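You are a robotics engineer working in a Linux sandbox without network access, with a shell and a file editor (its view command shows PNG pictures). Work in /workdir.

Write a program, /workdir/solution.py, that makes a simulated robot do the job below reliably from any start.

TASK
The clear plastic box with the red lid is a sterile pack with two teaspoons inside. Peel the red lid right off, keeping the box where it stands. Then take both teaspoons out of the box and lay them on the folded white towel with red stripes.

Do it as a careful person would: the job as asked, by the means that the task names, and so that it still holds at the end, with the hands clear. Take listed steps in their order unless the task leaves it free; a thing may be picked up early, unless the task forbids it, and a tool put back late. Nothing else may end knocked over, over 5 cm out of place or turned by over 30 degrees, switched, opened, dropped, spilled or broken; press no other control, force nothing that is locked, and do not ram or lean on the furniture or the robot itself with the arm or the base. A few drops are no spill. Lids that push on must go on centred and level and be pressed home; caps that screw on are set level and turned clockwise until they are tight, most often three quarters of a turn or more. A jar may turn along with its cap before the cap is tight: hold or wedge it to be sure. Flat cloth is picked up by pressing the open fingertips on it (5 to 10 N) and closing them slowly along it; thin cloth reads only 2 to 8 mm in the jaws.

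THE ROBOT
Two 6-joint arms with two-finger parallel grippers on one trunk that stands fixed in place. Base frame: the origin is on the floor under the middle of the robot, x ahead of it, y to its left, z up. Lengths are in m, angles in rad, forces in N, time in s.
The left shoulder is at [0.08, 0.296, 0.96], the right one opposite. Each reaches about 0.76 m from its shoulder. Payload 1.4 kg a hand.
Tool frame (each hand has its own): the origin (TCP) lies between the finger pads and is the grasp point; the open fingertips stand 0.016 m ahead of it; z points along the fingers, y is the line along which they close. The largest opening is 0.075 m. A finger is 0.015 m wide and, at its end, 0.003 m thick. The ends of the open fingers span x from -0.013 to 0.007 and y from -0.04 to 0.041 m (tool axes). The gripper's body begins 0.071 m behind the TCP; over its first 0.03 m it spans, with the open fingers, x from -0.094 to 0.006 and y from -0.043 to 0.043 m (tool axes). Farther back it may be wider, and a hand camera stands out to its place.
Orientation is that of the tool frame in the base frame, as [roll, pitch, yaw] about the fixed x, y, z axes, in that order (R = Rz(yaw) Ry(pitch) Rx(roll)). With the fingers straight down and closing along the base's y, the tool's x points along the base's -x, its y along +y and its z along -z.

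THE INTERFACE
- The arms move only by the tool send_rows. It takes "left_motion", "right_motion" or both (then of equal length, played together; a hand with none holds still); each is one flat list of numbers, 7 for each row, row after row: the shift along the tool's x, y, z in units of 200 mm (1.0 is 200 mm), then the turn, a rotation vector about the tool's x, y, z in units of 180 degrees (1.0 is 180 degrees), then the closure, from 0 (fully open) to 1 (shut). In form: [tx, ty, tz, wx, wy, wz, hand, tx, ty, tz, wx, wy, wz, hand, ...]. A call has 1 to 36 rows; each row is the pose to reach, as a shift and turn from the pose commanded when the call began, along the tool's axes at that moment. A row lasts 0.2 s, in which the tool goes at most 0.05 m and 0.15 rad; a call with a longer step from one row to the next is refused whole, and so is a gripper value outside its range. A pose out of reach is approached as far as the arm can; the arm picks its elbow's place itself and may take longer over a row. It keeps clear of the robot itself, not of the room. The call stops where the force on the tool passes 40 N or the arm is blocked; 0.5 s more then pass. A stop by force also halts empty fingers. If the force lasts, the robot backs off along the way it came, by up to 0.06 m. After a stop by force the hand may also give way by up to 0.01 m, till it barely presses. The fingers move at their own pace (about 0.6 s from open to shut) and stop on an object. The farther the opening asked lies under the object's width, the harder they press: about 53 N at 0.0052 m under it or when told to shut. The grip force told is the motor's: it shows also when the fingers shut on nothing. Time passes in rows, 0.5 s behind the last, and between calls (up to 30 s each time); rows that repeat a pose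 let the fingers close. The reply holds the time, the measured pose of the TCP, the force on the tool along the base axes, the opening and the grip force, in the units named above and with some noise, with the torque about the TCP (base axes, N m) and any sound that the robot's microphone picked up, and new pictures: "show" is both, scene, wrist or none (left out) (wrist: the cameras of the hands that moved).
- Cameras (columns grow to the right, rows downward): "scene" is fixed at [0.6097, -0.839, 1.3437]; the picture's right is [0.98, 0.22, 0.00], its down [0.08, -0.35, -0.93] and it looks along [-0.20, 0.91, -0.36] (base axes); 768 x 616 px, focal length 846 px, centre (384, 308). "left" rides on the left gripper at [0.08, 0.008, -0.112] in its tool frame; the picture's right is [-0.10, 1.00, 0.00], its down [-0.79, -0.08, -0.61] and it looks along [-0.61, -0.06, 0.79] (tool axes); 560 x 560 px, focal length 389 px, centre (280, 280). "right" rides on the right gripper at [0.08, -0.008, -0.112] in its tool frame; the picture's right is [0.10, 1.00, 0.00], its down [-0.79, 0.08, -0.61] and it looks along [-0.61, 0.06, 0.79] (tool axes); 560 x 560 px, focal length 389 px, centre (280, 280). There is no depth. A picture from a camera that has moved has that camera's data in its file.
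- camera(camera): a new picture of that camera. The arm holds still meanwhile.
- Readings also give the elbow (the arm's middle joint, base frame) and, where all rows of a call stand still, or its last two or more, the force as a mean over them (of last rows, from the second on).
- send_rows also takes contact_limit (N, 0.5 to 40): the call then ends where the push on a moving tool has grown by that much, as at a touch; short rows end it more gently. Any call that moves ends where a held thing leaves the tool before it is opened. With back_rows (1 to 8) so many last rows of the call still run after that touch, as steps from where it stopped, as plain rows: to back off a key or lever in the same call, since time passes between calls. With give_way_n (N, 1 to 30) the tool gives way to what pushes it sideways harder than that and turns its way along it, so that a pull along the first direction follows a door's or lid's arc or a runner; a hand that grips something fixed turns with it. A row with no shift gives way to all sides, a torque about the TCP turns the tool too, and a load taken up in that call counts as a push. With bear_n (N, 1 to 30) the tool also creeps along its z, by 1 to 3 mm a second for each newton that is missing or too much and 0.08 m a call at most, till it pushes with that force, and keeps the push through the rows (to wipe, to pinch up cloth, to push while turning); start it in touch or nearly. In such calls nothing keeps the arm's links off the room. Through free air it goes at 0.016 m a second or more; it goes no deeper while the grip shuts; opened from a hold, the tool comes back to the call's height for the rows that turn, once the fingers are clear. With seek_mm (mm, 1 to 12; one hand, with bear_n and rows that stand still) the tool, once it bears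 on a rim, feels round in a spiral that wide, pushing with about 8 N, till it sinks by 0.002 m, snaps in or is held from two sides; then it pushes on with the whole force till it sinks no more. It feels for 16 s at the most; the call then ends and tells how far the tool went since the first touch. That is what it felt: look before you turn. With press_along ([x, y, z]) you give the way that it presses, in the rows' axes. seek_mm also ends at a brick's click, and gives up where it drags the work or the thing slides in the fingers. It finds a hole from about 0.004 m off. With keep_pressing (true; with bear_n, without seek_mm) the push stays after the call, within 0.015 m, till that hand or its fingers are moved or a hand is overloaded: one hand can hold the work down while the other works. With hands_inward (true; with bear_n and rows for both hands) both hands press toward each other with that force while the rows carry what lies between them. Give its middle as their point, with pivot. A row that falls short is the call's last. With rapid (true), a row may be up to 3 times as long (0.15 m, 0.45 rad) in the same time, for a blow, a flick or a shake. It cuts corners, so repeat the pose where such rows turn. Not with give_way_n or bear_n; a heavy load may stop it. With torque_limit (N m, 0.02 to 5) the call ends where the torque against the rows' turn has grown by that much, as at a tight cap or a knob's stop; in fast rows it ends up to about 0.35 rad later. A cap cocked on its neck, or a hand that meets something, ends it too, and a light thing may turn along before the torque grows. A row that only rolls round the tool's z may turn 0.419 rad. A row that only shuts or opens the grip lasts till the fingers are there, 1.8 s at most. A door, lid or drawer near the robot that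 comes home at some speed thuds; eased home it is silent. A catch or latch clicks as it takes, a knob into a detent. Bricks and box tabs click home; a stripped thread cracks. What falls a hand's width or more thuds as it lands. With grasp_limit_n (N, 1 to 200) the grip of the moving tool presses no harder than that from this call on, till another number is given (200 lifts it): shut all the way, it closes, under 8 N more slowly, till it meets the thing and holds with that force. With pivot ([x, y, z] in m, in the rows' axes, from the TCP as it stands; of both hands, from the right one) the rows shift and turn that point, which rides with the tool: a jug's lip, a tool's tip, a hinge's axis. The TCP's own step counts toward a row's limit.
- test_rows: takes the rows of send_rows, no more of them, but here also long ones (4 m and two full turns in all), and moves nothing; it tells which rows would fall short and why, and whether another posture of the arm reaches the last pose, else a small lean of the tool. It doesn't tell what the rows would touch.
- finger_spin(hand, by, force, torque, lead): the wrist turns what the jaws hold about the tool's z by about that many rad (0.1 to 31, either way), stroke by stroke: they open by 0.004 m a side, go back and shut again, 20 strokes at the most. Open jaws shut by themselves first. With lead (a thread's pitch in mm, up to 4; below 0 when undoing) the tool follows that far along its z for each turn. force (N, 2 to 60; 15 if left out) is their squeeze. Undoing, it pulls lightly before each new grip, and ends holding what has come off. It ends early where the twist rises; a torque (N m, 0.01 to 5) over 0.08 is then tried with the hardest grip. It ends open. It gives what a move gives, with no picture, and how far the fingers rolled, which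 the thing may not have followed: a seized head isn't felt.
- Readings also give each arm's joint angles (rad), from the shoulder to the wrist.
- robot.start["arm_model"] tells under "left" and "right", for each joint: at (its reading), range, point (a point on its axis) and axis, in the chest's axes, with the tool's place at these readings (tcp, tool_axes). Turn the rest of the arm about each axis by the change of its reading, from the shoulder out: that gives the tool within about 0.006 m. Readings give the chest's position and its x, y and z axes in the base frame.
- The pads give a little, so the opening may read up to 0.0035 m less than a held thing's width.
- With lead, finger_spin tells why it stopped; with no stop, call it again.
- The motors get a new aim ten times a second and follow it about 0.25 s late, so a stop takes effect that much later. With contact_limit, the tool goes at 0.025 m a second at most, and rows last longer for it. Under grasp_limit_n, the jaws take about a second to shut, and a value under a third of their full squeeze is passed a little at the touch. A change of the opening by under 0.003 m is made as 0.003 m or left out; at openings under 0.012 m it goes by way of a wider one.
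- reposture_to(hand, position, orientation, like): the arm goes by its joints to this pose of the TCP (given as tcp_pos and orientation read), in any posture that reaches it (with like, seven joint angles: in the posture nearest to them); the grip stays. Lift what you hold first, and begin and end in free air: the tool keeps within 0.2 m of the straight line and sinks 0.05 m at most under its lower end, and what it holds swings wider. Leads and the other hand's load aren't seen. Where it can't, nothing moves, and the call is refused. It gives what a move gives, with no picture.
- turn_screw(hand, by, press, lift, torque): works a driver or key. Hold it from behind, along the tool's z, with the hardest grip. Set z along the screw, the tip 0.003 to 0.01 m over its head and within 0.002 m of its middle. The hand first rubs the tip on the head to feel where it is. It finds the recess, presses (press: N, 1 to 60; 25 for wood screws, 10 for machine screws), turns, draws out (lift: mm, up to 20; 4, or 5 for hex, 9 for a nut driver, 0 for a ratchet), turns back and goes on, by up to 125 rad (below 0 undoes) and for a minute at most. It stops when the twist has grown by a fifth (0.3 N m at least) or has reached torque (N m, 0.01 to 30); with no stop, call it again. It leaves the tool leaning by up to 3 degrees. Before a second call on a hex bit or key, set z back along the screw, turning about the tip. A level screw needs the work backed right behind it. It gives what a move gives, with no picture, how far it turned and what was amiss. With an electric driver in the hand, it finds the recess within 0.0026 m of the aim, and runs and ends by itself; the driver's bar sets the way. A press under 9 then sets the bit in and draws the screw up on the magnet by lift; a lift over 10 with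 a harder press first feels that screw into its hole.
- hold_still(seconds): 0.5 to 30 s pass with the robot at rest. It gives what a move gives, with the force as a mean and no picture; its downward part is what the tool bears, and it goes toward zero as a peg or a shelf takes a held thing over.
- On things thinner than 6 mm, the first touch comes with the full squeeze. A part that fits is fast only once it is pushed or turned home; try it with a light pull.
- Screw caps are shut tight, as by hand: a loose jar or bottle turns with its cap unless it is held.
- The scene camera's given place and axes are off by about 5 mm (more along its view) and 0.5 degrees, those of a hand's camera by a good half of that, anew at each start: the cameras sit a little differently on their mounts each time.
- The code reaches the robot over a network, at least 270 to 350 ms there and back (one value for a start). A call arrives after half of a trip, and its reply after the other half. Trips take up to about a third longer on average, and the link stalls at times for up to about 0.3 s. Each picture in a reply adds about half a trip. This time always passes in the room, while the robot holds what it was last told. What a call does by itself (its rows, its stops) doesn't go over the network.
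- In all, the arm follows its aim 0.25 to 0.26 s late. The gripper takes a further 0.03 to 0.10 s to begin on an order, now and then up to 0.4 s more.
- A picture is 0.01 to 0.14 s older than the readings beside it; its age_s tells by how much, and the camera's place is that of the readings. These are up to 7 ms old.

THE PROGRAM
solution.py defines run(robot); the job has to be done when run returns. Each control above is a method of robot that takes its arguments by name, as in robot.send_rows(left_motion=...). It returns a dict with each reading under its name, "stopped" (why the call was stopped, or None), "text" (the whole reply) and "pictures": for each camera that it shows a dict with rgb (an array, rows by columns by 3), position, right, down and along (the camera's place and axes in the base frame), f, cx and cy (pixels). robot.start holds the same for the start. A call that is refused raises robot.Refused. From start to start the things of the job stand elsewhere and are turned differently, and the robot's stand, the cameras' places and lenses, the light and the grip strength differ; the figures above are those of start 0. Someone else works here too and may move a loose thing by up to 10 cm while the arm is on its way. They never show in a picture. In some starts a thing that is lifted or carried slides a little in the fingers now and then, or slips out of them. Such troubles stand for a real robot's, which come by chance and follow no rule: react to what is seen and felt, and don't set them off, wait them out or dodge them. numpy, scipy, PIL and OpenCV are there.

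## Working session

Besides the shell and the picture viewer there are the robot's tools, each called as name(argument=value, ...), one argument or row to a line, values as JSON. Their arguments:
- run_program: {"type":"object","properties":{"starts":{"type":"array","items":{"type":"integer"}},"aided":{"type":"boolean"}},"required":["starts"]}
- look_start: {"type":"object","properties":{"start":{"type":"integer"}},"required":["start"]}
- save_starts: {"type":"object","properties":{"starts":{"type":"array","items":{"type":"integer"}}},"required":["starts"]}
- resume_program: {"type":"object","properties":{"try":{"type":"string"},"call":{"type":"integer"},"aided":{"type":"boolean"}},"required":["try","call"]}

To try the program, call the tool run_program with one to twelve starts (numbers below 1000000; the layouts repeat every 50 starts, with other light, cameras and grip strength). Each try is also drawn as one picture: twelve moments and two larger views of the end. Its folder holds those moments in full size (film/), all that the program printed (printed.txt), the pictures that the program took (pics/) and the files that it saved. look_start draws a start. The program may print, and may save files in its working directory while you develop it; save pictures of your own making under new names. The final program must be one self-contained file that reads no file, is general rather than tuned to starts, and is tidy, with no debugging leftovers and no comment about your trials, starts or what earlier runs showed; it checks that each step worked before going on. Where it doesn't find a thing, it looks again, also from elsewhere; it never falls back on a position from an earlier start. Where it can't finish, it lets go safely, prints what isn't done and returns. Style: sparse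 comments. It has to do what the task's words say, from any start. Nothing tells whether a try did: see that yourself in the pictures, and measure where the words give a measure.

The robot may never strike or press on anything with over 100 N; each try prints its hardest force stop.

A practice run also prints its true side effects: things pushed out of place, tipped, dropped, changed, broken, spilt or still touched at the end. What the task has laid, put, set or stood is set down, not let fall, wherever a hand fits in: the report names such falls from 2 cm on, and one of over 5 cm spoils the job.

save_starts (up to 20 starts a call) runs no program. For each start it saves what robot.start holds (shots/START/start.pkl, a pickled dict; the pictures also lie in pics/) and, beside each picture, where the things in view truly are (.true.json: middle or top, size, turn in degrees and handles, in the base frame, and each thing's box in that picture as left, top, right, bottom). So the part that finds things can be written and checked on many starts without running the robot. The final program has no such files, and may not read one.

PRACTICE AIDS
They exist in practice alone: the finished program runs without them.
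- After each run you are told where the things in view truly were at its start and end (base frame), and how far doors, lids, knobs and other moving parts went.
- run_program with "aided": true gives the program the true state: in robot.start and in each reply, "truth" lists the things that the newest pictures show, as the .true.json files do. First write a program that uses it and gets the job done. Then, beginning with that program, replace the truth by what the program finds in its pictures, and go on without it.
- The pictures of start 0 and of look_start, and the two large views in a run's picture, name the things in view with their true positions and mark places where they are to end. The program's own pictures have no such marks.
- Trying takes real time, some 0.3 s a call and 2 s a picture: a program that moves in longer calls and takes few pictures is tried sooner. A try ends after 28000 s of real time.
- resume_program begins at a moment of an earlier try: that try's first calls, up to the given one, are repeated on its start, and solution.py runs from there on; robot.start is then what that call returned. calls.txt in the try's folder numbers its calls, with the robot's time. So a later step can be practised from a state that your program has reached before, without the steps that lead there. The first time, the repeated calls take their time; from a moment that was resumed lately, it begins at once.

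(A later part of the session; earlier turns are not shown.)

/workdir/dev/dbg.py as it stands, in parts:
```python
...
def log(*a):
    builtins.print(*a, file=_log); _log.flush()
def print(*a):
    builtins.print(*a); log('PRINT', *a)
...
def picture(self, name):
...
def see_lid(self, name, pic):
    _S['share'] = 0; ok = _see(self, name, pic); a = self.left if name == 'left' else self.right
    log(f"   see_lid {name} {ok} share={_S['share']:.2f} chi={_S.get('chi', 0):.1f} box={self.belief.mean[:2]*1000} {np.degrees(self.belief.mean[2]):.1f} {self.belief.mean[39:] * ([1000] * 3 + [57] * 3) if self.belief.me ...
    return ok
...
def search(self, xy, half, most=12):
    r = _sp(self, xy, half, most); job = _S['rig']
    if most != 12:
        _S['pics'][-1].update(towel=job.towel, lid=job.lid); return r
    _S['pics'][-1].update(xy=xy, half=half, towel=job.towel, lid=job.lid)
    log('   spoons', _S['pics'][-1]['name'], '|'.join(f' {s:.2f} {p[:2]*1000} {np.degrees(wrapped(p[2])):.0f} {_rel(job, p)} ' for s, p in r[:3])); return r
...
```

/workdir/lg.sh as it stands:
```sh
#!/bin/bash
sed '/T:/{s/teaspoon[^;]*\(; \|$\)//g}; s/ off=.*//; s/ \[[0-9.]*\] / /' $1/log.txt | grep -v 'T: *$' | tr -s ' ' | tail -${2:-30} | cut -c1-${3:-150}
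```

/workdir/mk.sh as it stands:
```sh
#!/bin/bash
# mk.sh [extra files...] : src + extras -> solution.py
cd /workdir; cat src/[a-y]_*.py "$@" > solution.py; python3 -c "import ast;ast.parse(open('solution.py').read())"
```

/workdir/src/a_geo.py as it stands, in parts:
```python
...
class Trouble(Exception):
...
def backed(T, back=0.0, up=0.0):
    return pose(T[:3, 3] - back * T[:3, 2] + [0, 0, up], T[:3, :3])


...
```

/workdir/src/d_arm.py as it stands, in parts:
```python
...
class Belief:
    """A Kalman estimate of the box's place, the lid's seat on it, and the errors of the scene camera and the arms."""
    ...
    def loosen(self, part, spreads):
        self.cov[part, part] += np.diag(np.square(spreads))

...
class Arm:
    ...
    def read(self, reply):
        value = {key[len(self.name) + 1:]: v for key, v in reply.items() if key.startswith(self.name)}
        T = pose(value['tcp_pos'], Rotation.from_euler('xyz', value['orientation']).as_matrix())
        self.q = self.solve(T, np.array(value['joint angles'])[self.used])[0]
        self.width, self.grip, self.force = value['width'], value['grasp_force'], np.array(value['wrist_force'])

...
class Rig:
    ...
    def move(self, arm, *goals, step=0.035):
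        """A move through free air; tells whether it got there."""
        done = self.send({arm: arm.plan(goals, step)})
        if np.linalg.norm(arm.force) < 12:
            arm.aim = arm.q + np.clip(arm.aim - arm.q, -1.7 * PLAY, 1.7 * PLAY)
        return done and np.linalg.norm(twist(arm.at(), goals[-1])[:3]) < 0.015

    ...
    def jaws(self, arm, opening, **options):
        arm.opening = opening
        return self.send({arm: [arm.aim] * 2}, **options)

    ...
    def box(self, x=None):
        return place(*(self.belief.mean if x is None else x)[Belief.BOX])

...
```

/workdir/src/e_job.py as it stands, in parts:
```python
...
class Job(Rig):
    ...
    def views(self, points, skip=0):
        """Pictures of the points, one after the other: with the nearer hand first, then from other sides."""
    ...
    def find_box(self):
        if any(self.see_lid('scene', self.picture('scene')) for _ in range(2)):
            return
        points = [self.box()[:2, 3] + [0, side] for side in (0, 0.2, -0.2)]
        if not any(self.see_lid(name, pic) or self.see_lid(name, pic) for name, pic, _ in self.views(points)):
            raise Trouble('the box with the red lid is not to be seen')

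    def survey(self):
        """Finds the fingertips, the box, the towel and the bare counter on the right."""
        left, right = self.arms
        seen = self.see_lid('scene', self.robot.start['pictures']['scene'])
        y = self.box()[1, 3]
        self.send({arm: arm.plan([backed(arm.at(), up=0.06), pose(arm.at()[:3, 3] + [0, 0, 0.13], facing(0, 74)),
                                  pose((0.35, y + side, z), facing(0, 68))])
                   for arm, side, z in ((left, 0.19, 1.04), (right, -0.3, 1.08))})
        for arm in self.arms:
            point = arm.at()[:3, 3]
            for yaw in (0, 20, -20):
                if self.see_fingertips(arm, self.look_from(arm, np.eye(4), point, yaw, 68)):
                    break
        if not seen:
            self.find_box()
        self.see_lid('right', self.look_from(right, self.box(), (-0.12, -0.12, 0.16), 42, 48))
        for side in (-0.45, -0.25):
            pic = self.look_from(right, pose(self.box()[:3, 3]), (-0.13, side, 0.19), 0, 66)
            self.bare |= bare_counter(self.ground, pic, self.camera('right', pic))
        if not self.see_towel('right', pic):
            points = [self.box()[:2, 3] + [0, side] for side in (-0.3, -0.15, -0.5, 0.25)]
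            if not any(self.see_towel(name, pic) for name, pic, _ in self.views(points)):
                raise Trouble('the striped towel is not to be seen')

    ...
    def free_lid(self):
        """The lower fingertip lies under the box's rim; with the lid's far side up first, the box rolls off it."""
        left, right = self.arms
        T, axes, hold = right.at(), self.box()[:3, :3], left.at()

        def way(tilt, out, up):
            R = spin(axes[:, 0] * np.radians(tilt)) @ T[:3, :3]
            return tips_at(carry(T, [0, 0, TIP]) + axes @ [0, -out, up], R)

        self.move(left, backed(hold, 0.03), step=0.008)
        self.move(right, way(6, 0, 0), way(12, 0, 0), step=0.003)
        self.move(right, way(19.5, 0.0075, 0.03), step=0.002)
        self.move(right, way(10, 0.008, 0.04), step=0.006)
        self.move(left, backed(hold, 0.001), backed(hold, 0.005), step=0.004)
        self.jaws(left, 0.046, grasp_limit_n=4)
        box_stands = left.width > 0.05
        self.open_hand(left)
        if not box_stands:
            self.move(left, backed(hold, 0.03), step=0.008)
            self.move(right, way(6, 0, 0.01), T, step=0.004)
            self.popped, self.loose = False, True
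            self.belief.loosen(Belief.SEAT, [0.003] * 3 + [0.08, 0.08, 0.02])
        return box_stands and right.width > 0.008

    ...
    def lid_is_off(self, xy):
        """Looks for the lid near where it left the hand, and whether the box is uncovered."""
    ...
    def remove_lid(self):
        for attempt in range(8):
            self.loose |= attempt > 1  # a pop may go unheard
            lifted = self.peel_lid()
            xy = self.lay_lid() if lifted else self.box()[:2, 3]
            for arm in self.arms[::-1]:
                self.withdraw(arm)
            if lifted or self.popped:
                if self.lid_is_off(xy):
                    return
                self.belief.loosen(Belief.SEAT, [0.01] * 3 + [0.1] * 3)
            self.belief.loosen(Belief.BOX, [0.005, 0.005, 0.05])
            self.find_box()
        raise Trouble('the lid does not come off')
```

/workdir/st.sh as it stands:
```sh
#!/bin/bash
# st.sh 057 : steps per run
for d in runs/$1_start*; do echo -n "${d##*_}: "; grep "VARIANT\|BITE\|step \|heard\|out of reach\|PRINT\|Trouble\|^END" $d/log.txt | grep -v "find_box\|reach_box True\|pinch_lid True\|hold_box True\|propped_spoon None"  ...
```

```bash
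cd /workdir && python3 - <<'E'
p='src/e_job.py'; s=open(p).read()
s=s.replace("""        self.move(left, backed(hold, 0.001), backed(hold, 0.005), step=0.004)
        self.jaws(left, 0.046, grasp_limit_n=4)
        box_stands = left.width > 0.05
""","""        self.move(left, backed(hold, 0.001), backed(hold, 0.0035), step=0.004)
        slid_out = not self.jaws(left, 0.046, grasp_limit_n=4)
        box_stands = slid_out or left.width > 0.05
""")
s=s.replace("""        if any(self.see_lid('scene', self.picture('scene')) for _ in range(2)):
            return
        points = [self.box()[:2, 3] + [0, side] for side in (0, 0.2, -0.2)]
        if not any(self.see_lid(name, pic) or self.see_lid(name, pic) for name, pic, _ in self.views(points)):
            raise Trouble('the box with the red lid is not to be seen')
""","""        if any(self.see_lid('scene', self.picture('scene')) for _ in range(2)):
            return True
        points = [self.box()[:2, 3] + [0, side] for side in (0, 0.2, -0.2)]
        return any(self.see_lid(name, pic) or self.see_lid(name, pic) for name, pic, _ in self.views(points))
""")
s=s.replace("""        if not seen:
            self.find_box()
""","""        if not (seen or self.find_box()):
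            raise Trouble('the box with the red lid is not to be seen')
""")
s=s.replace("""            self.belief.loosen(Belief.BOX, [0.005, 0.005, 0.05])
            self.find_box()
""","""            self.belief.loosen(Belief.BOX, [0.005, 0.005, 0.05])
            if not self.find_box():
                if self.loose and self.lid_is_off(xy):
                    return
                break
""")
open(p,'w').write(s)
E
./mk.sh dev/dbg.py; grep -n "find_box\|def wrap\|for name in" dev/dbg.py; grep -n "held thing" runs/062_start252/calls.txt | head -2
```

```text
108:for _n in ('reach_box', 'pinch_lid', 'hold_box', 'pop_lid', 'free_lid', 'lid_is_off', 'lay_spoon', 'find_box', 'propped_spoon'): _logged(_n)
```

run_program(
  starts=[252,302,51,53,54,55,56,59,60,61],
)

```text
start 252: the program ran to its end; ended at 246 s after 119 calls; force stops 0; side effects: none; picture: runs/063_start252/film.png
truly, at the start (base frame, m): food box middle [0.5, 0.13, 0.93], turned 0.0 degrees; teaspoon middle [0.5, 0.142, 0.912], turned 1.0 degrees; folded tea towel middle [0.465, -0.166, 0.908], turned 66.0 degrees; teaspoon middle [0.5, 0.118, 0.911], turned 1.0 degrees; cutlery drawer middle [0.573, 0.406, 0.726], slid to 0.0 (shut 0.0, open 0.42); lid middle [0.5, 0.13, 0.959], turned 0.0 degrees
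truly, at the end (base frame, m): food box middle [0.495, 0.134, 0.93], turned 3.0 degrees; teaspoon middle [0.439, -0.166, 0.924], turned -40.0 degrees; folded tea towel middle [0.465, -0.17, 0.908], turned 68.0 degrees; teaspoon middle [0.485, -0.138, 0.924], turned -50.0 degrees; mug middle [0.67, 0.315, 0.947], turned -150.0 degrees; cutlery drawer middle [0.573, 0.406, 0.726], slid to 0.0 (shut 0.0, open 0.42); side plate middle [0.72, 0.485, 0.91], turned -90.0 degrees
truly, parts that move: cutlery drawer slides from 0 (shut) to 420 (open) mm: 0 at the start, 0 to 0 on the way, 0 at the end; kettle switch turns from 0 (shut) to 14 (open) degrees: 0 at the start, 0 to 0 on the way, 0 at the end

start 302: the program ran to its end; ended at 205 s after 104 calls; force stops 0; side effects: none; picture: runs/063_start302/film.png
truly, at the start (base frame, m): food box middle [0.5, 0.13, 0.93], turned 0.0 degrees; teaspoon middle [0.5, 0.142, 0.912], turned 1.0 degrees; folded tea towel middle [0.465, -0.166, 0.908], turned 66.0 degrees; teaspoon middle [0.5, 0.118, 0.911], turned 1.0 degrees; cutlery drawer middle [0.573, 0.406, 0.726], slid to 0.0 (shut 0.0, open 0.42); lid middle [0.5, 0.13, 0.959], turned 0.0 degrees; mug middle [0.67, 0.315, 0.947], turned -150.0 degrees; side plate middle [0.72, 0.485, 0.91], turned -90.0 degrees; mug middle [0.68, 0.19, 0.947], turned 160.0 degrees
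truly, at the end (base frame, m): food box middle [0.498, 0.13, 0.93], turned -2.0 degrees; teaspoon middle [0.436, -0.171, 0.924], turned -50.0 degrees; folded tea towel middle [0.46, -0.167, 0.908], turned 68.0 degrees; teaspoon middle [0.472, -0.157, 0.924], turned -53.0 degrees; mug middle [0.67, 0.315, 0.947], turned -150.0 degrees; mug middle [0.68, 0.19, 0.947], turned 160.0 degrees; side plate middle [0.72, 0.485, 0.91], turned -90.0 degrees
truly, parts that move: cutlery drawer slides from 0 (shut) to 420 (open) mm: 0 at the start, 0 to 0 on the way, 0 at the end; kettle switch turns from 0 (shut) to 14 (open) degrees: 0 at the start, 0 to 0 on the way, 0 at the end

start 51: the program ran to its end; ended at 209 s after 106 calls; force stops 0; side effects: none; picture: runs/063_start51/film.png
truly, at the start (base frame, m): food box middle [0.55, 0.13, 0.93], turned 0.0 degrees; teaspoon middle [0.55, 0.142, 0.912], turned 1.0 degrees; folded tea towel middle [0.49, -0.191, 0.908], turned -176.0 degrees; teaspoon middle [0.55, 0.118, 0.911], turned 1.0 degrees; lid middle [0.55, 0.13, 0.959], turned 0.0 degrees; cutlery drawer middle [0.623, 0.406, 0.726], slid to 0.0 (shut 0.0, open 0.42); crockery cupboard door middle [0.427, -0.182, 0.475], turned to 0.0 degrees (shut 0.0, open 100.0)
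truly, at the end (base frame, m): food box middle [0.555, 0.128, 0.93], turned 2.0 degrees; teaspoon middle [0.465, -0.191, 0.924], turned -48.0 degrees; folded tea towel middle [0.489, -0.192, 0.908], turned -175.0 degrees; teaspoon middle [0.518, -0.171, 0.924], turned -52.0 degrees
truly, parts that move: cutlery drawer slides from 0 (shut) to 420 (open) mm: 0 at the start, 0 to 0 on the way, 0 at the end; crockery cupboard door turns from 0 (shut) to 100 (open) degrees: 0 at the start, 0 to 0 on the way, 0 at the end; kettle switch turns from 0 (shut) to 14 (open) degrees: 0 at the start, 0 to 0 on the way, 0 at the end

start 53: the program ran to its end; ended at 200 s after 105 calls; force stops 0; side effects: none; picture: runs/063_start53/film.png
truly, at the start (base frame, m): food box middle [0.55, 0.13, 0.93], turned 0.0 degrees; teaspoon middle [0.55, 0.142, 0.912], turned 1.0 degrees; folded tea towel middle [0.472, -0.194, 0.908], turned -26.0 degrees; teaspoon middle [0.55, 0.118, 0.911], turned 1.0 degrees; lid middle [0.55, 0.13, 0.959], turned 0.0 degrees; cutlery drawer middle [0.623, 0.406, 0.726], slid to 0.0 (shut 0.0, open 0.42); turner middle [0.67, 0.233, 0.718], turned 0.0 degrees; cutlery tray middle [0.64, 0.49, 0.733], turned -90.0 degrees; wooden spoon middle [0.67, 0.295, 0.716], turned 0.0 degrees; mug middle [0.72, 0.315, 0.947], turned -150.0 degrees; crockery cupboard door middle [0.427, -0.182, 0.475], turned to 0.0 degrees (shut 0.0, open 100.0)
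truly, at the end (base frame, m): food box middle [0.555, 0.125, 0.93], turned 1.0 degrees; teaspoon middle [0.461, -0.202, 0.924], turned -45.0 degrees; folded tea towel middle [0.473, -0.195, 0.908], turned -26.0 degrees; teaspoon middle [0.503, -0.17, 0.924], turned -50.0 degrees; mug middle [0.72, 0.315, 0.947], turned -150.0 degrees
truly, parts that move: cutlery drawer slides from 0 (shut) to 420 (open) mm: 0 at the start, 0 to 0 on the way, 0 at the end; crockery cupboard door turns from 0 (shut) to 100 (open) degrees: 0 at the start, 0 to 0 on the way, 0 at the end; kettle switch turns from 0 (shut) to 14 (open) degrees: 0 at the start, 0 to 0 on the way, 0 at the end

start 54: the program ran to its end; ended at 192 s after 103 calls; force stops 0; side effects: none; picture: runs/063_start54/film.png
truly, at the start (base frame, m): food box middle [0.55, 0.13, 0.93], turned 0.0 degrees; teaspoon middle [0.55, 0.142, 0.912], turned 1.0 degrees; folded tea towel middle [0.514, -0.089, 0.908], turned 107.0 degrees; teaspoon middle [0.55, 0.118, 0.911], turned 1.0 degrees; lid middle [0.55, 0.13, 0.959], turned 0.0 degrees; cutlery drawer middle [0.623, 0.406, 0.726], slid to 0.0 (shut 0.0, open 0.42); turner middle [0.67, 0.233, 0.718], turned 0.0 degrees; cutlery tray middle [0.64, 0.49, 0.733], turned -90.0 degrees; mug middle [0.72, 0.315, 0.947], turned -150.0 degrees; crockery cupboard door middle [0.427, -0.182, 0.475], turned to 0.0 degrees (shut 0.0, open 100.0)
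truly, at the end (base frame, m): food box middle [0.547, 0.128, 0.93], turned -3.0 degrees; teaspoon middle [0.517, -0.069, 0.924], turned -40.0 degrees; folded tea towel middle [0.514, -0.089, 0.908], turned 107.0 degrees; teaspoon middle [0.503, -0.11, 0.924], turned -43.0 degrees; lid middle [0.559, -0.293, 0.918], turned -72.0 degrees; mug middle [0.72, 0.315, 0.947], turned -150.0 degrees
truly, parts that move: cutlery drawer slides from 0 (shut) to 420 (open) mm: 0 at the start, 0 to 0 on the way, 0 at the end; crockery cupboard door turns from 0 (shut) to 100 (open) degrees: 0 at the start, 0 to 0 on the way, 0 at the end

start 55: the program ran to its end; ended at 194 s after 101 calls; force stops 0; side effects: none; picture: runs/063_start55/film.png
truly, at the start (base frame, m): food box middle [0.5, 0.13, 0.93], turned 0.0 degrees; teaspoon middle [0.5, 0.142, 0.912], turned 1.0 degrees; folded tea towel middle [0.435, -0.205, 0.908], turned -4.0 degrees; teaspoon middle [0.5, 0.118, 0.911], turned 1.0 degrees; cutlery drawer middle [0.573, 0.406, 0.726], slid to 0.0 (shut 0.0, open 0.42); lid middle [0.5, 0.13, 0.959], turned 0.0 degrees; mug middle [0.67, 0.315, 0.947], turned -150.0 degrees; mug middle [0.68, 0.19, 0.947], turned 160.0 degrees
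truly, at the end (base frame, m): food box middle [0.495, 0.131, 0.93], turned 1.0 degrees; teaspoon middle [0.423, -0.214, 0.924], turned -53.0 degrees; folded tea towel middle [0.435, -0.206, 0.908], turned -4.0 degrees; teaspoon middle [0.468, -0.184, 0.924], turned -57.0 degrees; mug middle [0.67, 0.315, 0.947], turned -150.0 degrees; mug middle [0.68, 0.19, 0.947], turned 160.0 degrees; side plate middle [0.72, 0.485, 0.91], turned -90.0 degrees; lid middle [0.615, -0.069, 0.918], turned -88.0 degrees
truly, parts that move: cutlery drawer slides from 0 (shut) to 420 (open) mm: 0 at the start, 0 to 0 on the way, 0 at the end; kettle switch turns from 0 (shut) to 14 (open) degrees: 0 at the start, 0 to 0 on the way, 0 at the end

start 56: the program ran to its end; ended at 201 s after 104 calls; force stops 0; side effects: none; picture: runs/063_start56/film.png
truly, at the start (base frame, m): food box middle [0.55, 0.13, 0.93], turned 0.0 degrees; teaspoon middle [0.55, 0.142, 0.912], turned 1.0 degrees; folded tea towel middle [0.468, -0.109, 0.908], turned 111.0 degrees; teaspoon middle [0.55, 0.118, 0.911], turned 1.0 degrees; lid middle [0.55, 0.13, 0.959], turned 0.0 degrees; cutlery drawer middle [0.623, 0.406, 0.726], slid to 0.0 (shut 0.0, open 0.42); turner middle [0.67, 0.233, 0.718], turned 0.0 degrees; cutlery tray middle [0.64, 0.49, 0.733], turned -90.0 degrees; wooden spoon middle [0.67, 0.295, 0.716], turned 0.0 degrees; mug middle [0.72, 0.315, 0.947], turned -150.0 degrees; crockery cupboard door middle [0.427, -0.182, 0.475], turned to 0.0 degrees (shut 0.0, open 100.0)
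truly, at the end (base frame, m): food box middle [0.548, 0.131, 0.93], turned -1.0 degrees; teaspoon middle [0.472, -0.089, 0.924], turned -44.0 degrees; folded tea towel middle [0.461, -0.111, 0.908], turned 112.0 degrees; teaspoon middle [0.447, -0.129, 0.924], turned -48.0 degrees; mug middle [0.72, 0.315, 0.947], turned -150.0 degrees
truly, parts that move: cutlery drawer slides from 0 (shut) to 420 (open) mm: 0 at the start, 0 to 0 on the way, 0 at the end; crockery cupboard door turns from 0 (shut) to 100 (open) degrees: 0 at the start, 0 to 0 on the way, 0 at the end; kettle switch turns from 0 (shut) to 14 (open) degrees: 0 at the start, 0 to 0 on the way, 0 at the end

start 59: the program ran to its end; ended at 230 s after 123 calls; force stops 0; side effects: none; picture: runs/063_start59/film.png
truly, at the start (base frame, m): food box middle [0.5, 0.18, 0.93], turned 0.0 degrees; teaspoon middle [0.5, 0.192, 0.912], turned 1.0 degrees; folded tea towel middle [0.462, -0.094, 0.908], turned 136.0 degrees; teaspoon middle [0.5, 0.168, 0.911], turned 1.0 degrees; lid middle [0.5, 0.18, 0.959], turned 0.0 degrees; cutlery drawer middle [0.573, 0.456, 0.726], slid to 0.0 (shut 0.0, open 0.42); mug middle [0.67, 0.365, 0.947], turned -150.0 degrees; mug middle [0.68, 0.24, 0.947], turned 160.0 degrees
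truly, at the end (base frame, m): food box middle [0.505, 0.175, 0.93], turned -8.0 degrees; teaspoon middle [0.507, 0.187, 0.912], turned -7.0 degrees; folded tea towel middle [0.462, -0.094, 0.908], turned 136.0 degrees; teaspoon middle [0.504, 0.168, 0.911], turned -12.0 degrees; lid middle [0.486, 0.15, 0.973], turned 21.0 degrees; mug middle [0.67, 0.365, 0.947], turned -150.0 degrees; mug middle [0.68, 0.24, 0.947], turned 160.0 degrees; side plate middle [0.72, 0.535, 0.91], turned -90.0 degrees
truly, parts that move: cutlery drawer slides from 0 (shut) to 420 (open) mm: 0 at the start, 0 to 0 on the way, 0 at the end
Not done: the lid is not off and 2 of 2 teaspoons are not on the towel (the lid does not come off).

start 60: the program ran to its end; ended at 201 s after 108 calls; force stops 0; side effects: none; picture: runs/063_start60/film.png
truly, at the start (base frame, m): food box middle [0.55, 0.13, 0.93], turned 0.0 degrees; teaspoon middle [0.55, 0.142, 0.912], turned 1.0 degrees; folded tea towel middle [0.597, -0.061, 0.908], turned -2.0 degrees; teaspoon middle [0.55, 0.118, 0.911], turned 1.0 degrees; lid middle [0.55, 0.13, 0.959], turned 0.0 degrees; cutlery drawer middle [0.623, 0.406, 0.726], slid to 0.0 (shut 0.0, open 0.42); mug middle [0.72, 0.315, 0.947], turned -150.0 degrees; crockery cupboard door middle [0.427, -0.182, 0.475], turned to 0.0 degrees (shut 0.0, open 100.0)
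truly, at the end (base frame, m): food box middle [0.555, 0.128, 0.93], turned 1.0 degrees; teaspoon middle [0.581, -0.062, 0.924], turned -30.0 degrees; folded tea towel middle [0.598, -0.061, 0.908], turned -1.0 degrees; teaspoon middle [0.574, -0.089, 0.924], turned -34.0 degrees; lid middle [0.545, -0.235, 0.918], turned -20.0 degrees; mug middle [0.72, 0.315, 0.947], turned -150.0 degrees
truly, parts that move: cutlery drawer slides from 0 (shut) to 420 (open) mm: 0 at the start, 0 to 0 on the way, 0 at the end; crockery cupboard door turns from 0 (shut) to 100 (open) degrees: 0 at the start, 0 to 0 on the way, 0 at the end; kettle switch turns from 0 (shut) to 14 (open) degrees: 0 at the start, 0 to 0 on the way, 0 at the end

start 61: the program ran to its end; ended at 217 s after 112 calls; force stops 0; side effects: none; picture: runs/063_start61/film.png
truly, at the start (base frame, m): food box middle [0.5, 0.18, 0.93], turned 0.0 degrees; teaspoon middle [0.5, 0.192, 0.912], turned 1.0 degrees; folded tea towel middle [0.48, -0.174, 0.908], turned 65.0 degrees; teaspoon middle [0.5, 0.168, 0.911], turned 1.0 degrees; lid middle [0.5, 0.18, 0.959], turned 0.0 degrees; cutlery drawer middle [0.573, 0.456, 0.726], slid to 0.0 (shut 0.0, open 0.42); mug middle [0.67, 0.365, 0.947], turned -150.0 degrees; mug middle [0.68, 0.24, 0.947], turned 160.0 degrees
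truly, at the end (base frame, m): food box middle [0.496, 0.179, 0.93], turned 0.0 degrees; teaspoon middle [0.455, -0.186, 0.924], turned -50.0 degrees; folded tea towel middle [0.478, -0.176, 0.908], turned 66.0 degrees; teaspoon middle [0.481, -0.165, 0.925], turned -63.0 degrees; mug middle [0.67, 0.365, 0.947], turned -150.0 degrees; mug middle [0.68, 0.24, 0.947], turned 160.0 degrees; side plate middle [0.72, 0.535, 0.91], turned -90.0 degrees
truly, parts that move: cutlery drawer slides from 0 (shut) to 420 (open) mm: 0 at the start, 0 to 0 on the way, 0 at the end; kettle switch turns from 0 (shut) to 14 (open) degrees: 0 at the start, 0 to 0 on the way, 0 at the end
```

```bash
cd /workdir && ./st.sh 063 400 | grep -v '^$'; python3 dev/sum.py 063 | cut -c1-110; ./lg.sh runs/063_start59 400 150 | sed -n '30,85p'
```

```text
start252:  heard: pop;pop_lid True;free_lid True;lid_is_off True [640. -56.] -82;lay_spoon False;lay_spoon True;lay_spoon True;
start302:  heard: pop;pop_lid True;free_lid True;lid_is_off True [636. -76.] -82;lay_spoon True;lay_spoon True;
start51:  heard: pop;pop_lid True;free_lid True;lid_is_off True [676. -68.] -90;lay_spoon True;lay_spoon True;
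start53:  heard: pop;pop_lid True;free_lid True;lid_is_off True [664. -84.] 82;lay_spoon True;lay_spoon True;
start54:  heard: pop;pop_lid True;free_lid True;lid_is_off True [ 556. -292.] -75;lay_spoon True;lay_spoon True;
start55:  heard: pop;pop_lid True;free_lid True;lid_is_off True [604. -76.] -82;lay_spoon True;lay_spoon True;
start56:  heard: pop;pop_lid True;free_lid True;lid_is_off True [692. -60.] 82;lay_spoon True;lay_spoon True;
start59:  left OOR: row 2 (row 2: joint 4 at its end ; short by 0.007 m and 0.035 rad); heard: pop;pop_lid True;free_lid False;pinch_lid False;lid_is_off False;PRINT Not done: the lid is not off and 2 of 2 teaspoons are not on the towel (the lid does not come off).;
start60:  heard: pop;pop_lid True;free_lid True;lid_is_off True [ 544. -236.] -23;lay_spoon True;lay_spoon True;
start61:  heard: pop;pop_lid True;free_lid True;lid_is_off True [596. -28.] -75;lay_spoon True;lay_spoon True;
063_start51 hold 67.9 70.1 pulls 7 tilt 0 free 61.9  | lay_lid/move:left | (left, 0, 54) 0.67 F; (left, 0, 54)
063_start53 hold 68.3 pulls 8 tilt 0 free 63.0  | lay_lid/move:left | (left, 0, 54) 0.58 F; (left, 0, 54) 0.52
063_start54 hold 69.9 pulls 6 tilt 0 free 70.3  | | (left, 0, 54) 0.59 F; (left, 0, 54) 0.54 F z25/52 z26/51 |
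063_start55 hold 69.3 pulls 5 tilt 0 free 63.7  | lay_lid/move:left | (left, 0, 54) 0.60 F; (left, 0, 54) 0.59
063_start56 hold 69.2 pulls 6 tilt 0 free 69.9  | lay_lid/move:left | (left, 0, 54) 0.58 F; (left, 0, 54) 0.53
063_start59 hold 68.6 pulls 6 tilt 0 free 45.0 BAD free_lid pinch_lid find_box lid_is_off | |  | |
063_start60 hold 67.9 70.0 pulls 6 tilt 0 free 61.6  | lay_lid/move:left | (left, 0, 54) 0.60 F; (left, 0, 54)
063_start61 hold 67.6 69.3 pulls 6 tilt 0 free 67.0  | lay_lid/move:left | (left, 0, 54) 0.57 F; (left, 0, 54)
063_start252 hold 69.3 pulls 6 tilt 0 free 67.0 BAD lay_spoon | lay_lid/move:left carry_spoon/move:left | (lef
063_start302 hold 69.0 pulls 6 tilt 0 free 67.5  | lay_lid/move:left | (left, 0, 54) 0.57 F; (left, 0, 54) 0.5
#28 pinch_lid/move R tip=[-49.2 -71.7 67.6] dip=15 lead=[ 0.9 2.9 -0.5] F=[-2.8 -2.1 0.2] w=45.0 g=0 
 see_lid right True share=0.72 chi=11.3 box=[505.5 174.7] 0.2 
#30 pinch_lid/move R tip=[-45.3 -43.3 57.9] dip=15 lead=[ 1.8 3.1 -0.6] F=[-3.2 -3.4 0.4] w=45.0 g=0 
#31 pinch_lid/jaws R tip=[-44.2 -42.8 60.3] dip=15 lead=[ 0.7 2.6 -2.9] F=[-3.5 -2.5 1.1] w=16.7 g=54 
 step pinch_lid True
#32 hold_box/jaws L tip=[-49.2 3.4 5.6] dip=4 lead=[ 0.2 -0.9 1.3] F=[-1.2 1.2 0.3] w=68.6 g=7 
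 step hold_box True
#33 pop_lid/load R tip=[-45.4 -42. 60.9] dip=15 lead=[-18.7 3.5 -4.6] F=[4.9 1.6 0.2] w=16.7 g=55 
#33 pop_lid/load L tip=[-48.3 5.9 6.3] dip=4 lead=[5.7 3.3 7.4] F=[-3.9 0.1 -6.5] w=68.6 g=7 
#34 pop_lid/load R tip=[-47. -41.3 60.5] dip=15 lead=[-43.6 6.7 -8. ] F=[7. 0.4 0.7] w=16.5 g=55 
#34 pop_lid/load L tip=[-48.1 6.3 6.3] dip=4 lead=[13.5 10.8 18.4] F=[-4.8 1.1 -2.9] w=68.6 g=7 
 left hand out of reach, approached as far as the arm can: row 2 (row 2: joint 4 at its end (1 is at the shoulder); short by 0.007 m and 0.035 rad)
#35 pop_lid/jaws L tip=[-48.1 6.2 6.3] dip=4 lead=[13.5 10.9 18.4] F=[-5.9 1.1 -2.6] w=68.0 g=20 
#36 pop_lid/load R tip=[-47.6 -41.1 61.4] dip=15 lead=[-41.9 8.3 5.9] F=[ 7.4 0.7 -0.1] w=16.5 g=55 
#36 pop_lid/load L tip=[-48.8 6.5 5.6] dip=5 lead=[ 9.2 12.1 1.3] F=[-6. 0.7 0.8] w=68.0 g=19 
#37 pop_lid/load R tip=[-47.7 -41.1 61.9] dip=15 lead=[-41.5 9. 12.8] F=[ 5. -0.9 -2.5] w=16.5 g=55 
#37 pop_lid/load L tip=[-48.9 6.3 5.3] dip=5 lead=[ 6.4 13. -7.2] F=[-5.8 0.3 0.5] w=68.0 g=20 
#38 pop_lid/load R tip=[-47.7 -41.3 62.1] dip=15 lead=[-41.2 9.9 20. ] F=[ 7.5 1.1 -3.3] w=16.5 g=54 
#38 pop_lid/load L tip=[-49.2 5.9 4.9] dip=5 lead=[ 3.5 14.3 -15.5] F=[-5.2 1.7 2. ] w=68.0 g=20 
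#39 pop_lid/load R tip=[-49.2 -40.5 66.7] dip=14 lead=[-39.7 9.8 22.9] F=[ 8.7 1.4 -3.7] w=16.5 g=55 
#39 pop_lid/load L tip=[-49.2 6.4 4.4] dip=5 lead=[ 0.1 14.8 -23.5] F=[-3.9 0.6 1.5] w=68.0 g=19 
 heard: pop
#40 g/pop_lid L tip=[-50.5 2.4 5.9] dip=5 lead=[ 1.4 -0. 0.7] F=[ 0.7 -0.4 0. ] w=68.0 g=18 
#40 g/pop_lid R tip=[-45.3 -42.7 63.1] dip=14 lead=[ 1.6 2.6 -5.6] F=[-1.9 -0.9 -1.5] w=16.5 g=55 
#41 open_hand/jaws L tip=[-50.9 2. 6. ] dip=5 lead=[1.8 0.4 0.6] F=[ 1.4 0.3 -2.2] w=75.0 g=0 
 step pop_lid True
#42 free_lid/move L tip=[-82.7 8.4 7.5] dip=6 lead=[2. 4.9 2.9] F=[ 2.3 -1.8 -3.1] w=75.0 g=0 
#43 free_lid/move R tip=[-44.9 -44.2 61. ] dip=3 lead=[-1.1 -0.9 -4.8] F=[0.8 0.5 2. ] w=16.5 g=55 
#44 free_lid/move R tip=[-47.3 -51.5 87. ] dip=-4 lead=[ 2. -0.5 0.9] F=[-2.8 -1.3 1.2] w=16.3 g=55 
#45 free_lid/move R tip=[-46.1 -49.8 97.1] dip=4 lead=[ 1.1 1.3 12.3] F=[-0.6 -0.2 -3.3] w=16.3 g=55 
#46 free_lid/move L tip=[-55.5 0.2 10.4] dip=5 lead=[-0.5 3.6 -1.8] F=[ 2.7 -0.6 -1.9] w=75.0 g=0 
#47 free_lid/jaws L tip=[-56.4 -0. 11.3] dip=5 lead=[-0.3 4. -5.4] F=[ 0.8 -0.2 -0.2] w=45.0 g=0 
#48 open_hand/jaws L tip=[-56.4 -0. 11.3] dip=5 lead=[-0.3 4. -5.4] F=[ 2.2 -0.6 -0.9] w=75.0 g=0 
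#49 free_lid/move L tip=[-78.6 9.4 17.7] dip=4 lead=[-1.7 4.9 -6.7] F=[ 1.6 -1. -3.3] w=75.0 g=0 
#50 free_lid/move R tip=[-44.8 -41. 76.2] dip=12 lead=[-0.1 0.6 -6.3] F=[-0.2 -0.9 -0.5] w=16.1 g=55 
 step free_lid False
#51 open_hand/jaws R tip=[-44.9 -37.9 100.1] dip=10 lead=[ 0.8 -1.2 -24.6] F=[1.8 0.1 2.9] w=74.7 g=0 
#52 withdraw/move R tip=[-50.8 -72.7 107.1] dip=11 lead=[-1.2 -2.1 6.8] F=[ 4.1 2.8 -1. ] w=75.0 g=0 
#53 park/move R tip=[-170.9 -550.8 160.4] dip=61 lead=[-0.8 -1.6 -4.6] F=[ 1.3 -0.5 0.6] w=75.0 g=0 
#54 open_hand/jaws L tip=[-79. 9.6 17.5] dip=4 lead=[-1.4 4.2 -5.3] F=[ 1.8 -1.4 -1.8] w=75.0 g=0 
#55 withdraw/move L tip=[-112.4 19.9 31.2] dip=8 lead=[-1.8 3. -6.6] F=[ 3.1 -1.4 -2.3] w=75.0 g=0 
#56 park/move L tip=[-166.8 200.5 160.9] dip=59 lead=[-1.1 3.9 -5. ] F=[-2.9 -1.9 -5.7] w=75.0 g=0 
 see_lid scene True share=1.00 chi=15.3 box=[501.1 177.9] 2.5 [-1.4 1.5 6. -8.5 -7.9 0.4]
 step find_box True
#58 look_from/move R tip=[-108.4 -112.5 148.2] dip=48 lead=[-1.9 2.9 0.1] F=[4. 3.8 3.7] w=75.0 g=0 
 see_lid right True share=0.94 chi=2.0 box=[501.4 176.6] 2.4 [-1. 1.1 8. -8.5 -8.1 0.4]
#60 look_from/move R tip=[ -66.5 -119.3 108.3] dip=26 lead=[ 0.2 1.9 -1. ] F=[ 0. -0.2 1.9] w=75.0 g=0 
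 see_lid right True share=0.86 chi=2.5 box=[501.7 176.3] 2.1 [-0.8 1. 8.7 -8.4 -8.3 0.3]
#62 look_from/move R tip=[-54.3 -96.2 77.8] dip=15 lead=[-1.6 2.6 -2.9] F=[1. 0.6 1.8] w=75.0 g=0 
 see_lid right True share=0.77 chi=4.0 box=[501.4 176.6] 2.3 [-0.9 1.2 8.9 -8.4 -8.2 0.3]
#64 look_from/move L tip=[-122.1 25.1 138.7] dip=54 lead=[ 4.6 1. -0.5] F=[-1.8 1.3 -1.2] w=75.0 g=0 
 see_lid left True share=0.94 chi=3.2 box=[501.5 176.4] 2.5 [-1.1 0.9 9.5 -8.5 -8.1 0.4]
#66 look_from/move L tip=[-107.3 29.8 113.1] dip=24 lead=[ 0.1 0.7 -4.6] F=[ 1.9 -1.7 1.5] w=75.0 g=0 
 see_lid left True share=0.92 chi=1.1 box=[501.3 176.3] 2.6 [-1.1 0.9 9.6 -8.6 -8.1 0.4]
#68 reach_box/move L tip=[-90.4 22.4 50.8] dip=10 lead=[ -2.7 -1.6 -10.6] F=[-0.5 1.7 3. ] w=75.0 g=0 
#69 reach_box/move L tip=[-82.9 17.5 12.5] dip=9 lead=[-1.7 0.1 -3.9] F=[0.6 1.3 1.8] w=75.0 g=0 
```

View /workdir/runs/063_start59/film.png

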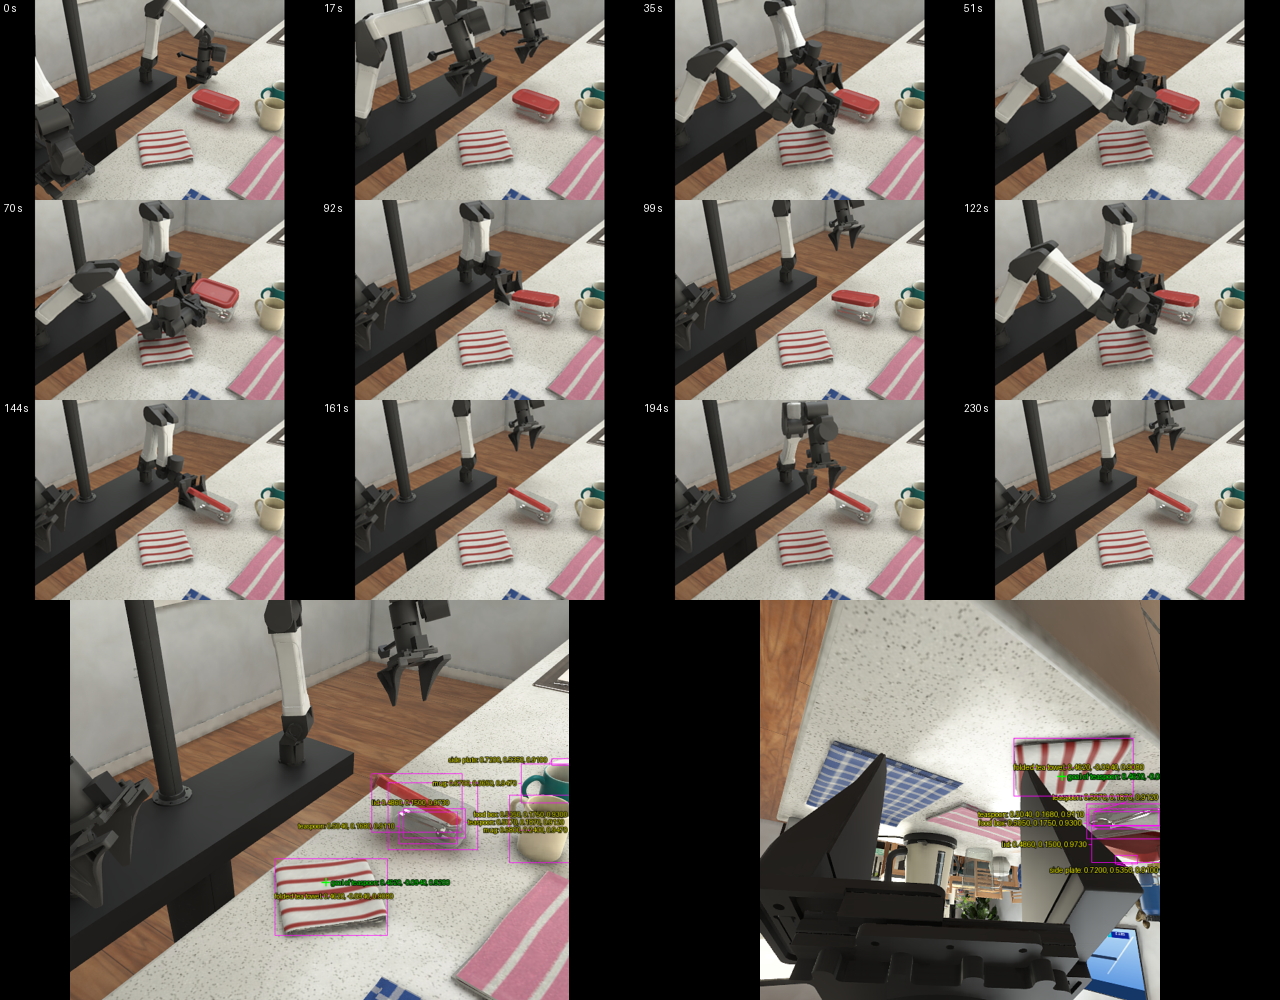

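```bash
cd /workdir && python3 - <<'E'
import re,glob
for f in sorted(glob.glob('runs/0[56]*/log.txt')):
    L=open(f).read().split('\n')
    for i,l in enumerate(L):
        if 'step free_lid False' in l:
            k=max(j for j in range(i) if 'g/pop_lid R' in L[j] or 'pop_lid/' in L[j] and ' R ' in L[j])
            m=max(j for j in range(i) if 'free_lid/move R' in L[j])
            n=min([j for j in range(i,len(L)) if 'jaws R' in L[j]]+[len(L)-1])
            g=lambda s:re.sub(r' +',' ',re.search(r'tip=.*? g=\d+',s).group(0)) if 'tip=' in s else ''
            tr=[re.search(r'box \[[^\]]*\] y-?\d+ t\d+',x) for x in L[k:m]]
            print(f.split('/')[1]); print('   T  ',g(L[k])); print('   back',g(L[m])); print('   open',g(L[n])[:40], [t.group(0)[-4:] for t in tr if t][-8:])
E
```

```text
051_start109
   T   tip=[-44.4 -34.1 71.2] dip=13 lead=[ 0.2 -2.3 -14.6] F=[-1. -1.2 0.6] w=16.2 g=55
   back tip=[-46.7 -32.3 79.1] dip=12 lead=[ 2.6 0.1 -0.7] F=[-2.5 -1.9 -2.7] w=15.8 g=55
   open  ['1 t7', '2 t1', '1 t9', '2 t8', '2 t9', '2 t9']
051_start58
   T   tip=[-44.4 -34.6 69.9] dip=13 lead=[ -3.2 -1.8 -19.1] F=[1.2 0. 2.3] w=16.2 g=57
   back tip=[-45. -32.8 78. ] dip=11 lead=[ 1.3 0.4 -1.5] F=[-2.1 -1.1 -2.1] w=16.0 g=57
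   open  ['2 t7', '2 t7', '3 t2', ' t11', '2 t8', '2 t8']
053_start112
   T   tip=[-45.4 -38.7 62.3] dip=14 lead=[ 2.5 -1.3 -12. ] F=[ 2.6 -1.4 2. ] w=17.8 g=56
   back tip=[-45.6 -35.1 74.4] dip=13 lead=[ 1.8 -0.8 -6. ] F=[ 0.4 -0.4 -1.5] w=16.0 g=55
   open tip=[-44. -35.1 73.8] dip=13 lead=[-0.1  ['3 t1', '4 t0', '4 t2', '3 t9', '4 t6', '4 t6', '5 t7', '5 t9']
053_start115
   T   tip=[-44.1 -36.5 67.8] dip=13 lead=[-2.2 -3.9 -8.6] F=[ 2.4 1.3 -0.4] w=16.4 g=52
   back tip=[-44.6 -35.6 77.6] dip=12 lead=[ 1.1 1.1 -3. ] F=[-0.8 0. -2.4] w=16.0 g=52
   open tip=[-44.4 -35.8 77.9] dip=12 lead=[2. 2 ['1 t1', ' t12', ' t11', ' t11', ' t11', ' t12']
054_start109
   T   tip=[-44.7 -34.8 71.1] dip=13 lead=[ -0.5 -2.8 -13.3] F=[3.4 2.7 2. ] w=16.2 g=56
   back tip=[-46.4 -32.8 79.2] dip=12 lead=[ 2.1 0. -1.3] F=[-0.4 0.2 -3.2] w=15.8 g=55
   open tip=[-45.2 -32.9 82.1] dip=12 lead=[ 1.2 ['3 t7', '4 t1', ' t11', ' t10', ' t11']
054_start109
   T   tip=[-45. -32.7 72.8] dip=13 lead=[ 0.2 -2.9 -16.8] F=[-4.2 -3.1 1.6] w=16.0 g=55
   back tip=[-44.4 -32.5 75.5] dip=12 lead=[0.3 1.3 3.9] F=[-0.5 -1. -3.4] w=15.8 g=56
   open tip=[-43.5 -31.6 83.6] dip=11 lead=[ 0.1 ['8 t1', '7 t8', '8 t3', '8 t3', '8 t3']
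054_start109
   T   tip=[-41.6 -35.4 74.6] dip=12 lead=[-2.4 0.3 -2.4] F=[-1.5 -0.6 -0.1] w=15.8 g=55
   back tip=[-43.9 -34.1 81.7] dip=11 lead=[ 1.9 0.3 -0.5] F=[ 1.8 -0.1 -4.6] w=15.8 g=55
   open tip=[-43.3 -33. 83.9] dip=11 lead=[2.5 0 ['1 t9', '1 t2', ' t10', ' t10', ' t10', ' t10']
054_start113
   T   tip=[-45.5 -37. 68.3] dip=14 lead=[ 2. 1.2 -11. ] F=[-1.5 -0.4 1.5] w=16.8 g=57
   back tip=[-46. -35.2 78.9] dip=12 lead=[ 1.1 0.3 -3.7] F=[ 1.4 0.5 -2.3] w=16.0 g=57
   open tip=[-45. -35.2 78.5] dip=12 lead=[ 0.6  ['0 t4', '0 t5', '1 t1', ' t12', ' t10']
054_start115
   T   tip=[-42.9 -31.2 71.3] dip=13 lead=[ -0.6 -1.5 -13.9] F=[-3.2 -1.3 2.5] w=16.2 g=52
   back tip=[-44. -29.5 85.6] dip=11 lead=[ 1.8 0.6 -7.5] F=[ 1. 0.6 -1.7] w=16.0 g=52
   open tip=[-44.2 -30. 82.1] dip=12 lead=[3.5 2 ['1 t8', '2 t8', '2 t1', ' t11', '2 t9', ' t10']
057_start115
   T   tip=[-44.7 -34.5 71.6] dip=13 lead=[ -1. -5.3 -10.6] F=[ 1.8 1. -1.1] w=16.2 g=52
   back tip=[-43.3 -34.6 74.7] dip=12 lead=[0.2 0.6 3.1] F=[ 0.2 0. -2.8] w=16.0 g=52
   open tip=[-42.3 -34.1 75.6] dip=12 lead=[0.6  ['1 t7', '1 t3', ' t10', '1 t4', '1 t5']
058_start109
   T   tip=[-44. -33.9 73. ] dip=13 lead=[ 0.3 -1.7 -15.1] F=[2.5 1.3 2. ] w=16.0 g=55
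   back tip=[-44.3 -31.9 78.5] dip=12 lead=[ 0.8 -0.1 1.3] F=[-0.6 0.1 -3.9] w=15.8 g=55
   open tip=[-43.7 -31.7 80.1] dip=12 lead=[1.4  ['2 t8', '3 t8', '3 t2', ' t11', '3 t8', '3 t8', '3 t9']
058_start109
   T   tip=[-44.6 -37.5 72.8] dip=12 lead=[ -0.7 -5.5 -20.5] F=[1. 0.4 1.7] w=16.0 g=55
   back tip=[-46.3 -37.1 74.6] dip=12 lead=[2.2 1.4 4.6] F=[ 0.4 -0.1 -3.8] w=15.8 g=55
   open tip=[-44.7 -35.9 80.8] dip=11 lead=[1.2  ['8 t8', '8 t8', '8 t3', ' t10', '8 t2', '8 t2', '8 t2']
058_start57
   T   tip=[-43.1 -41. 71.5] dip=13 lead=[ 0.2 0.5 -13.8] F=[-0.7 -1. 2.4] w=15.7 g=55
   back tip=[-39.8 -40.6 75.6] dip=13 lead=[-1.4 1.8 0.8] F=[ 3.5 1.9 -1.9] w=15.7 g=55
   open tip=[-40.8 -38.3 99.1] dip=11 lead=[ -0. ['1 t1', '1 t0', '1 t0', '2 t0', '0 t0']
059_start107
   T   tip=[-46.3 -35.6 71.4] dip=13 lead=[ -3.3 -1.1 -12.2] F=[ 1.5 0.4 -0.6] w=16.1 g=55
   back tip=[-46.5 -34.9 77. ] dip=12 lead=[ 1.1 1.5 -0.2] F=[-0.8 -1.4 -3.7] w=15.9 g=55
   open tip=[-45.4 -35.4 76.9] dip=12 lead=[0.9  ['1 t8', '2 t7', '2 t3', ' t11', '2 t9', ' t10']
062_start252
   T   tip=[-45.2 -42.1 69. ] dip=13 lead=[ -2.5 -0.9 -13.5] F=[0.2 0.5 1.6] w=15.8 g=51
   back tip=[-42.7 -41. 78.4] dip=12 lead=[-1.7 1. -3.3] F=[-0.6 -0.1 -1.3] w=15.8 g=51
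   open tip=[-41.6 -38.4 99.4] dip=10 lead=[ -1. []
063_start59
   T   tip=[-45.3 -42.7 63.1] dip=14 lead=[ 1.6 2.6 -5.6] F=[-1.9 -0.9 -1.5] w=16.5 g=55
   back tip=[-44.8 -41. 76.2] dip=12 lead=[-0.1 0.6 -6.3] F=[-0.2 -0.9 -0.5] w=16.1 g=55
   open tip=[-44.9 -37.9 100.1] dip=10 lead=[ 0. []
```

```bash
cd /workdir && sed -n 43,51p runs/063_start59/calls.txt | tr '\n' ';'; python3 -c "
from PIL import Image
d='runs/063_start59/film/'
ims=[Image.open(d+n) for n in ('01_17s.png','04_70s.png','05_92s.png','06_99s.png')]
c=[i.crop((330,140,500,270)).resize((595,455),Image.LANCZOS) for i in ims]
o=Image.new('RGB',(1190,910))
for k,i in enumerate(c): o.paste(i,(595*(k%2),455*(k//2)))
o.save('pics/z.png')"
```

```text
43 65.4 s send_rows;44 69.7 s send_rows;45 71.6 s send_rows;46 74.5 s send_rows;47 77.5 s send_rows;48 79.0 s send_rows;49 80.8 s send_rows;50 83.9 s send_rows;51 85.6 s send_rows;
```

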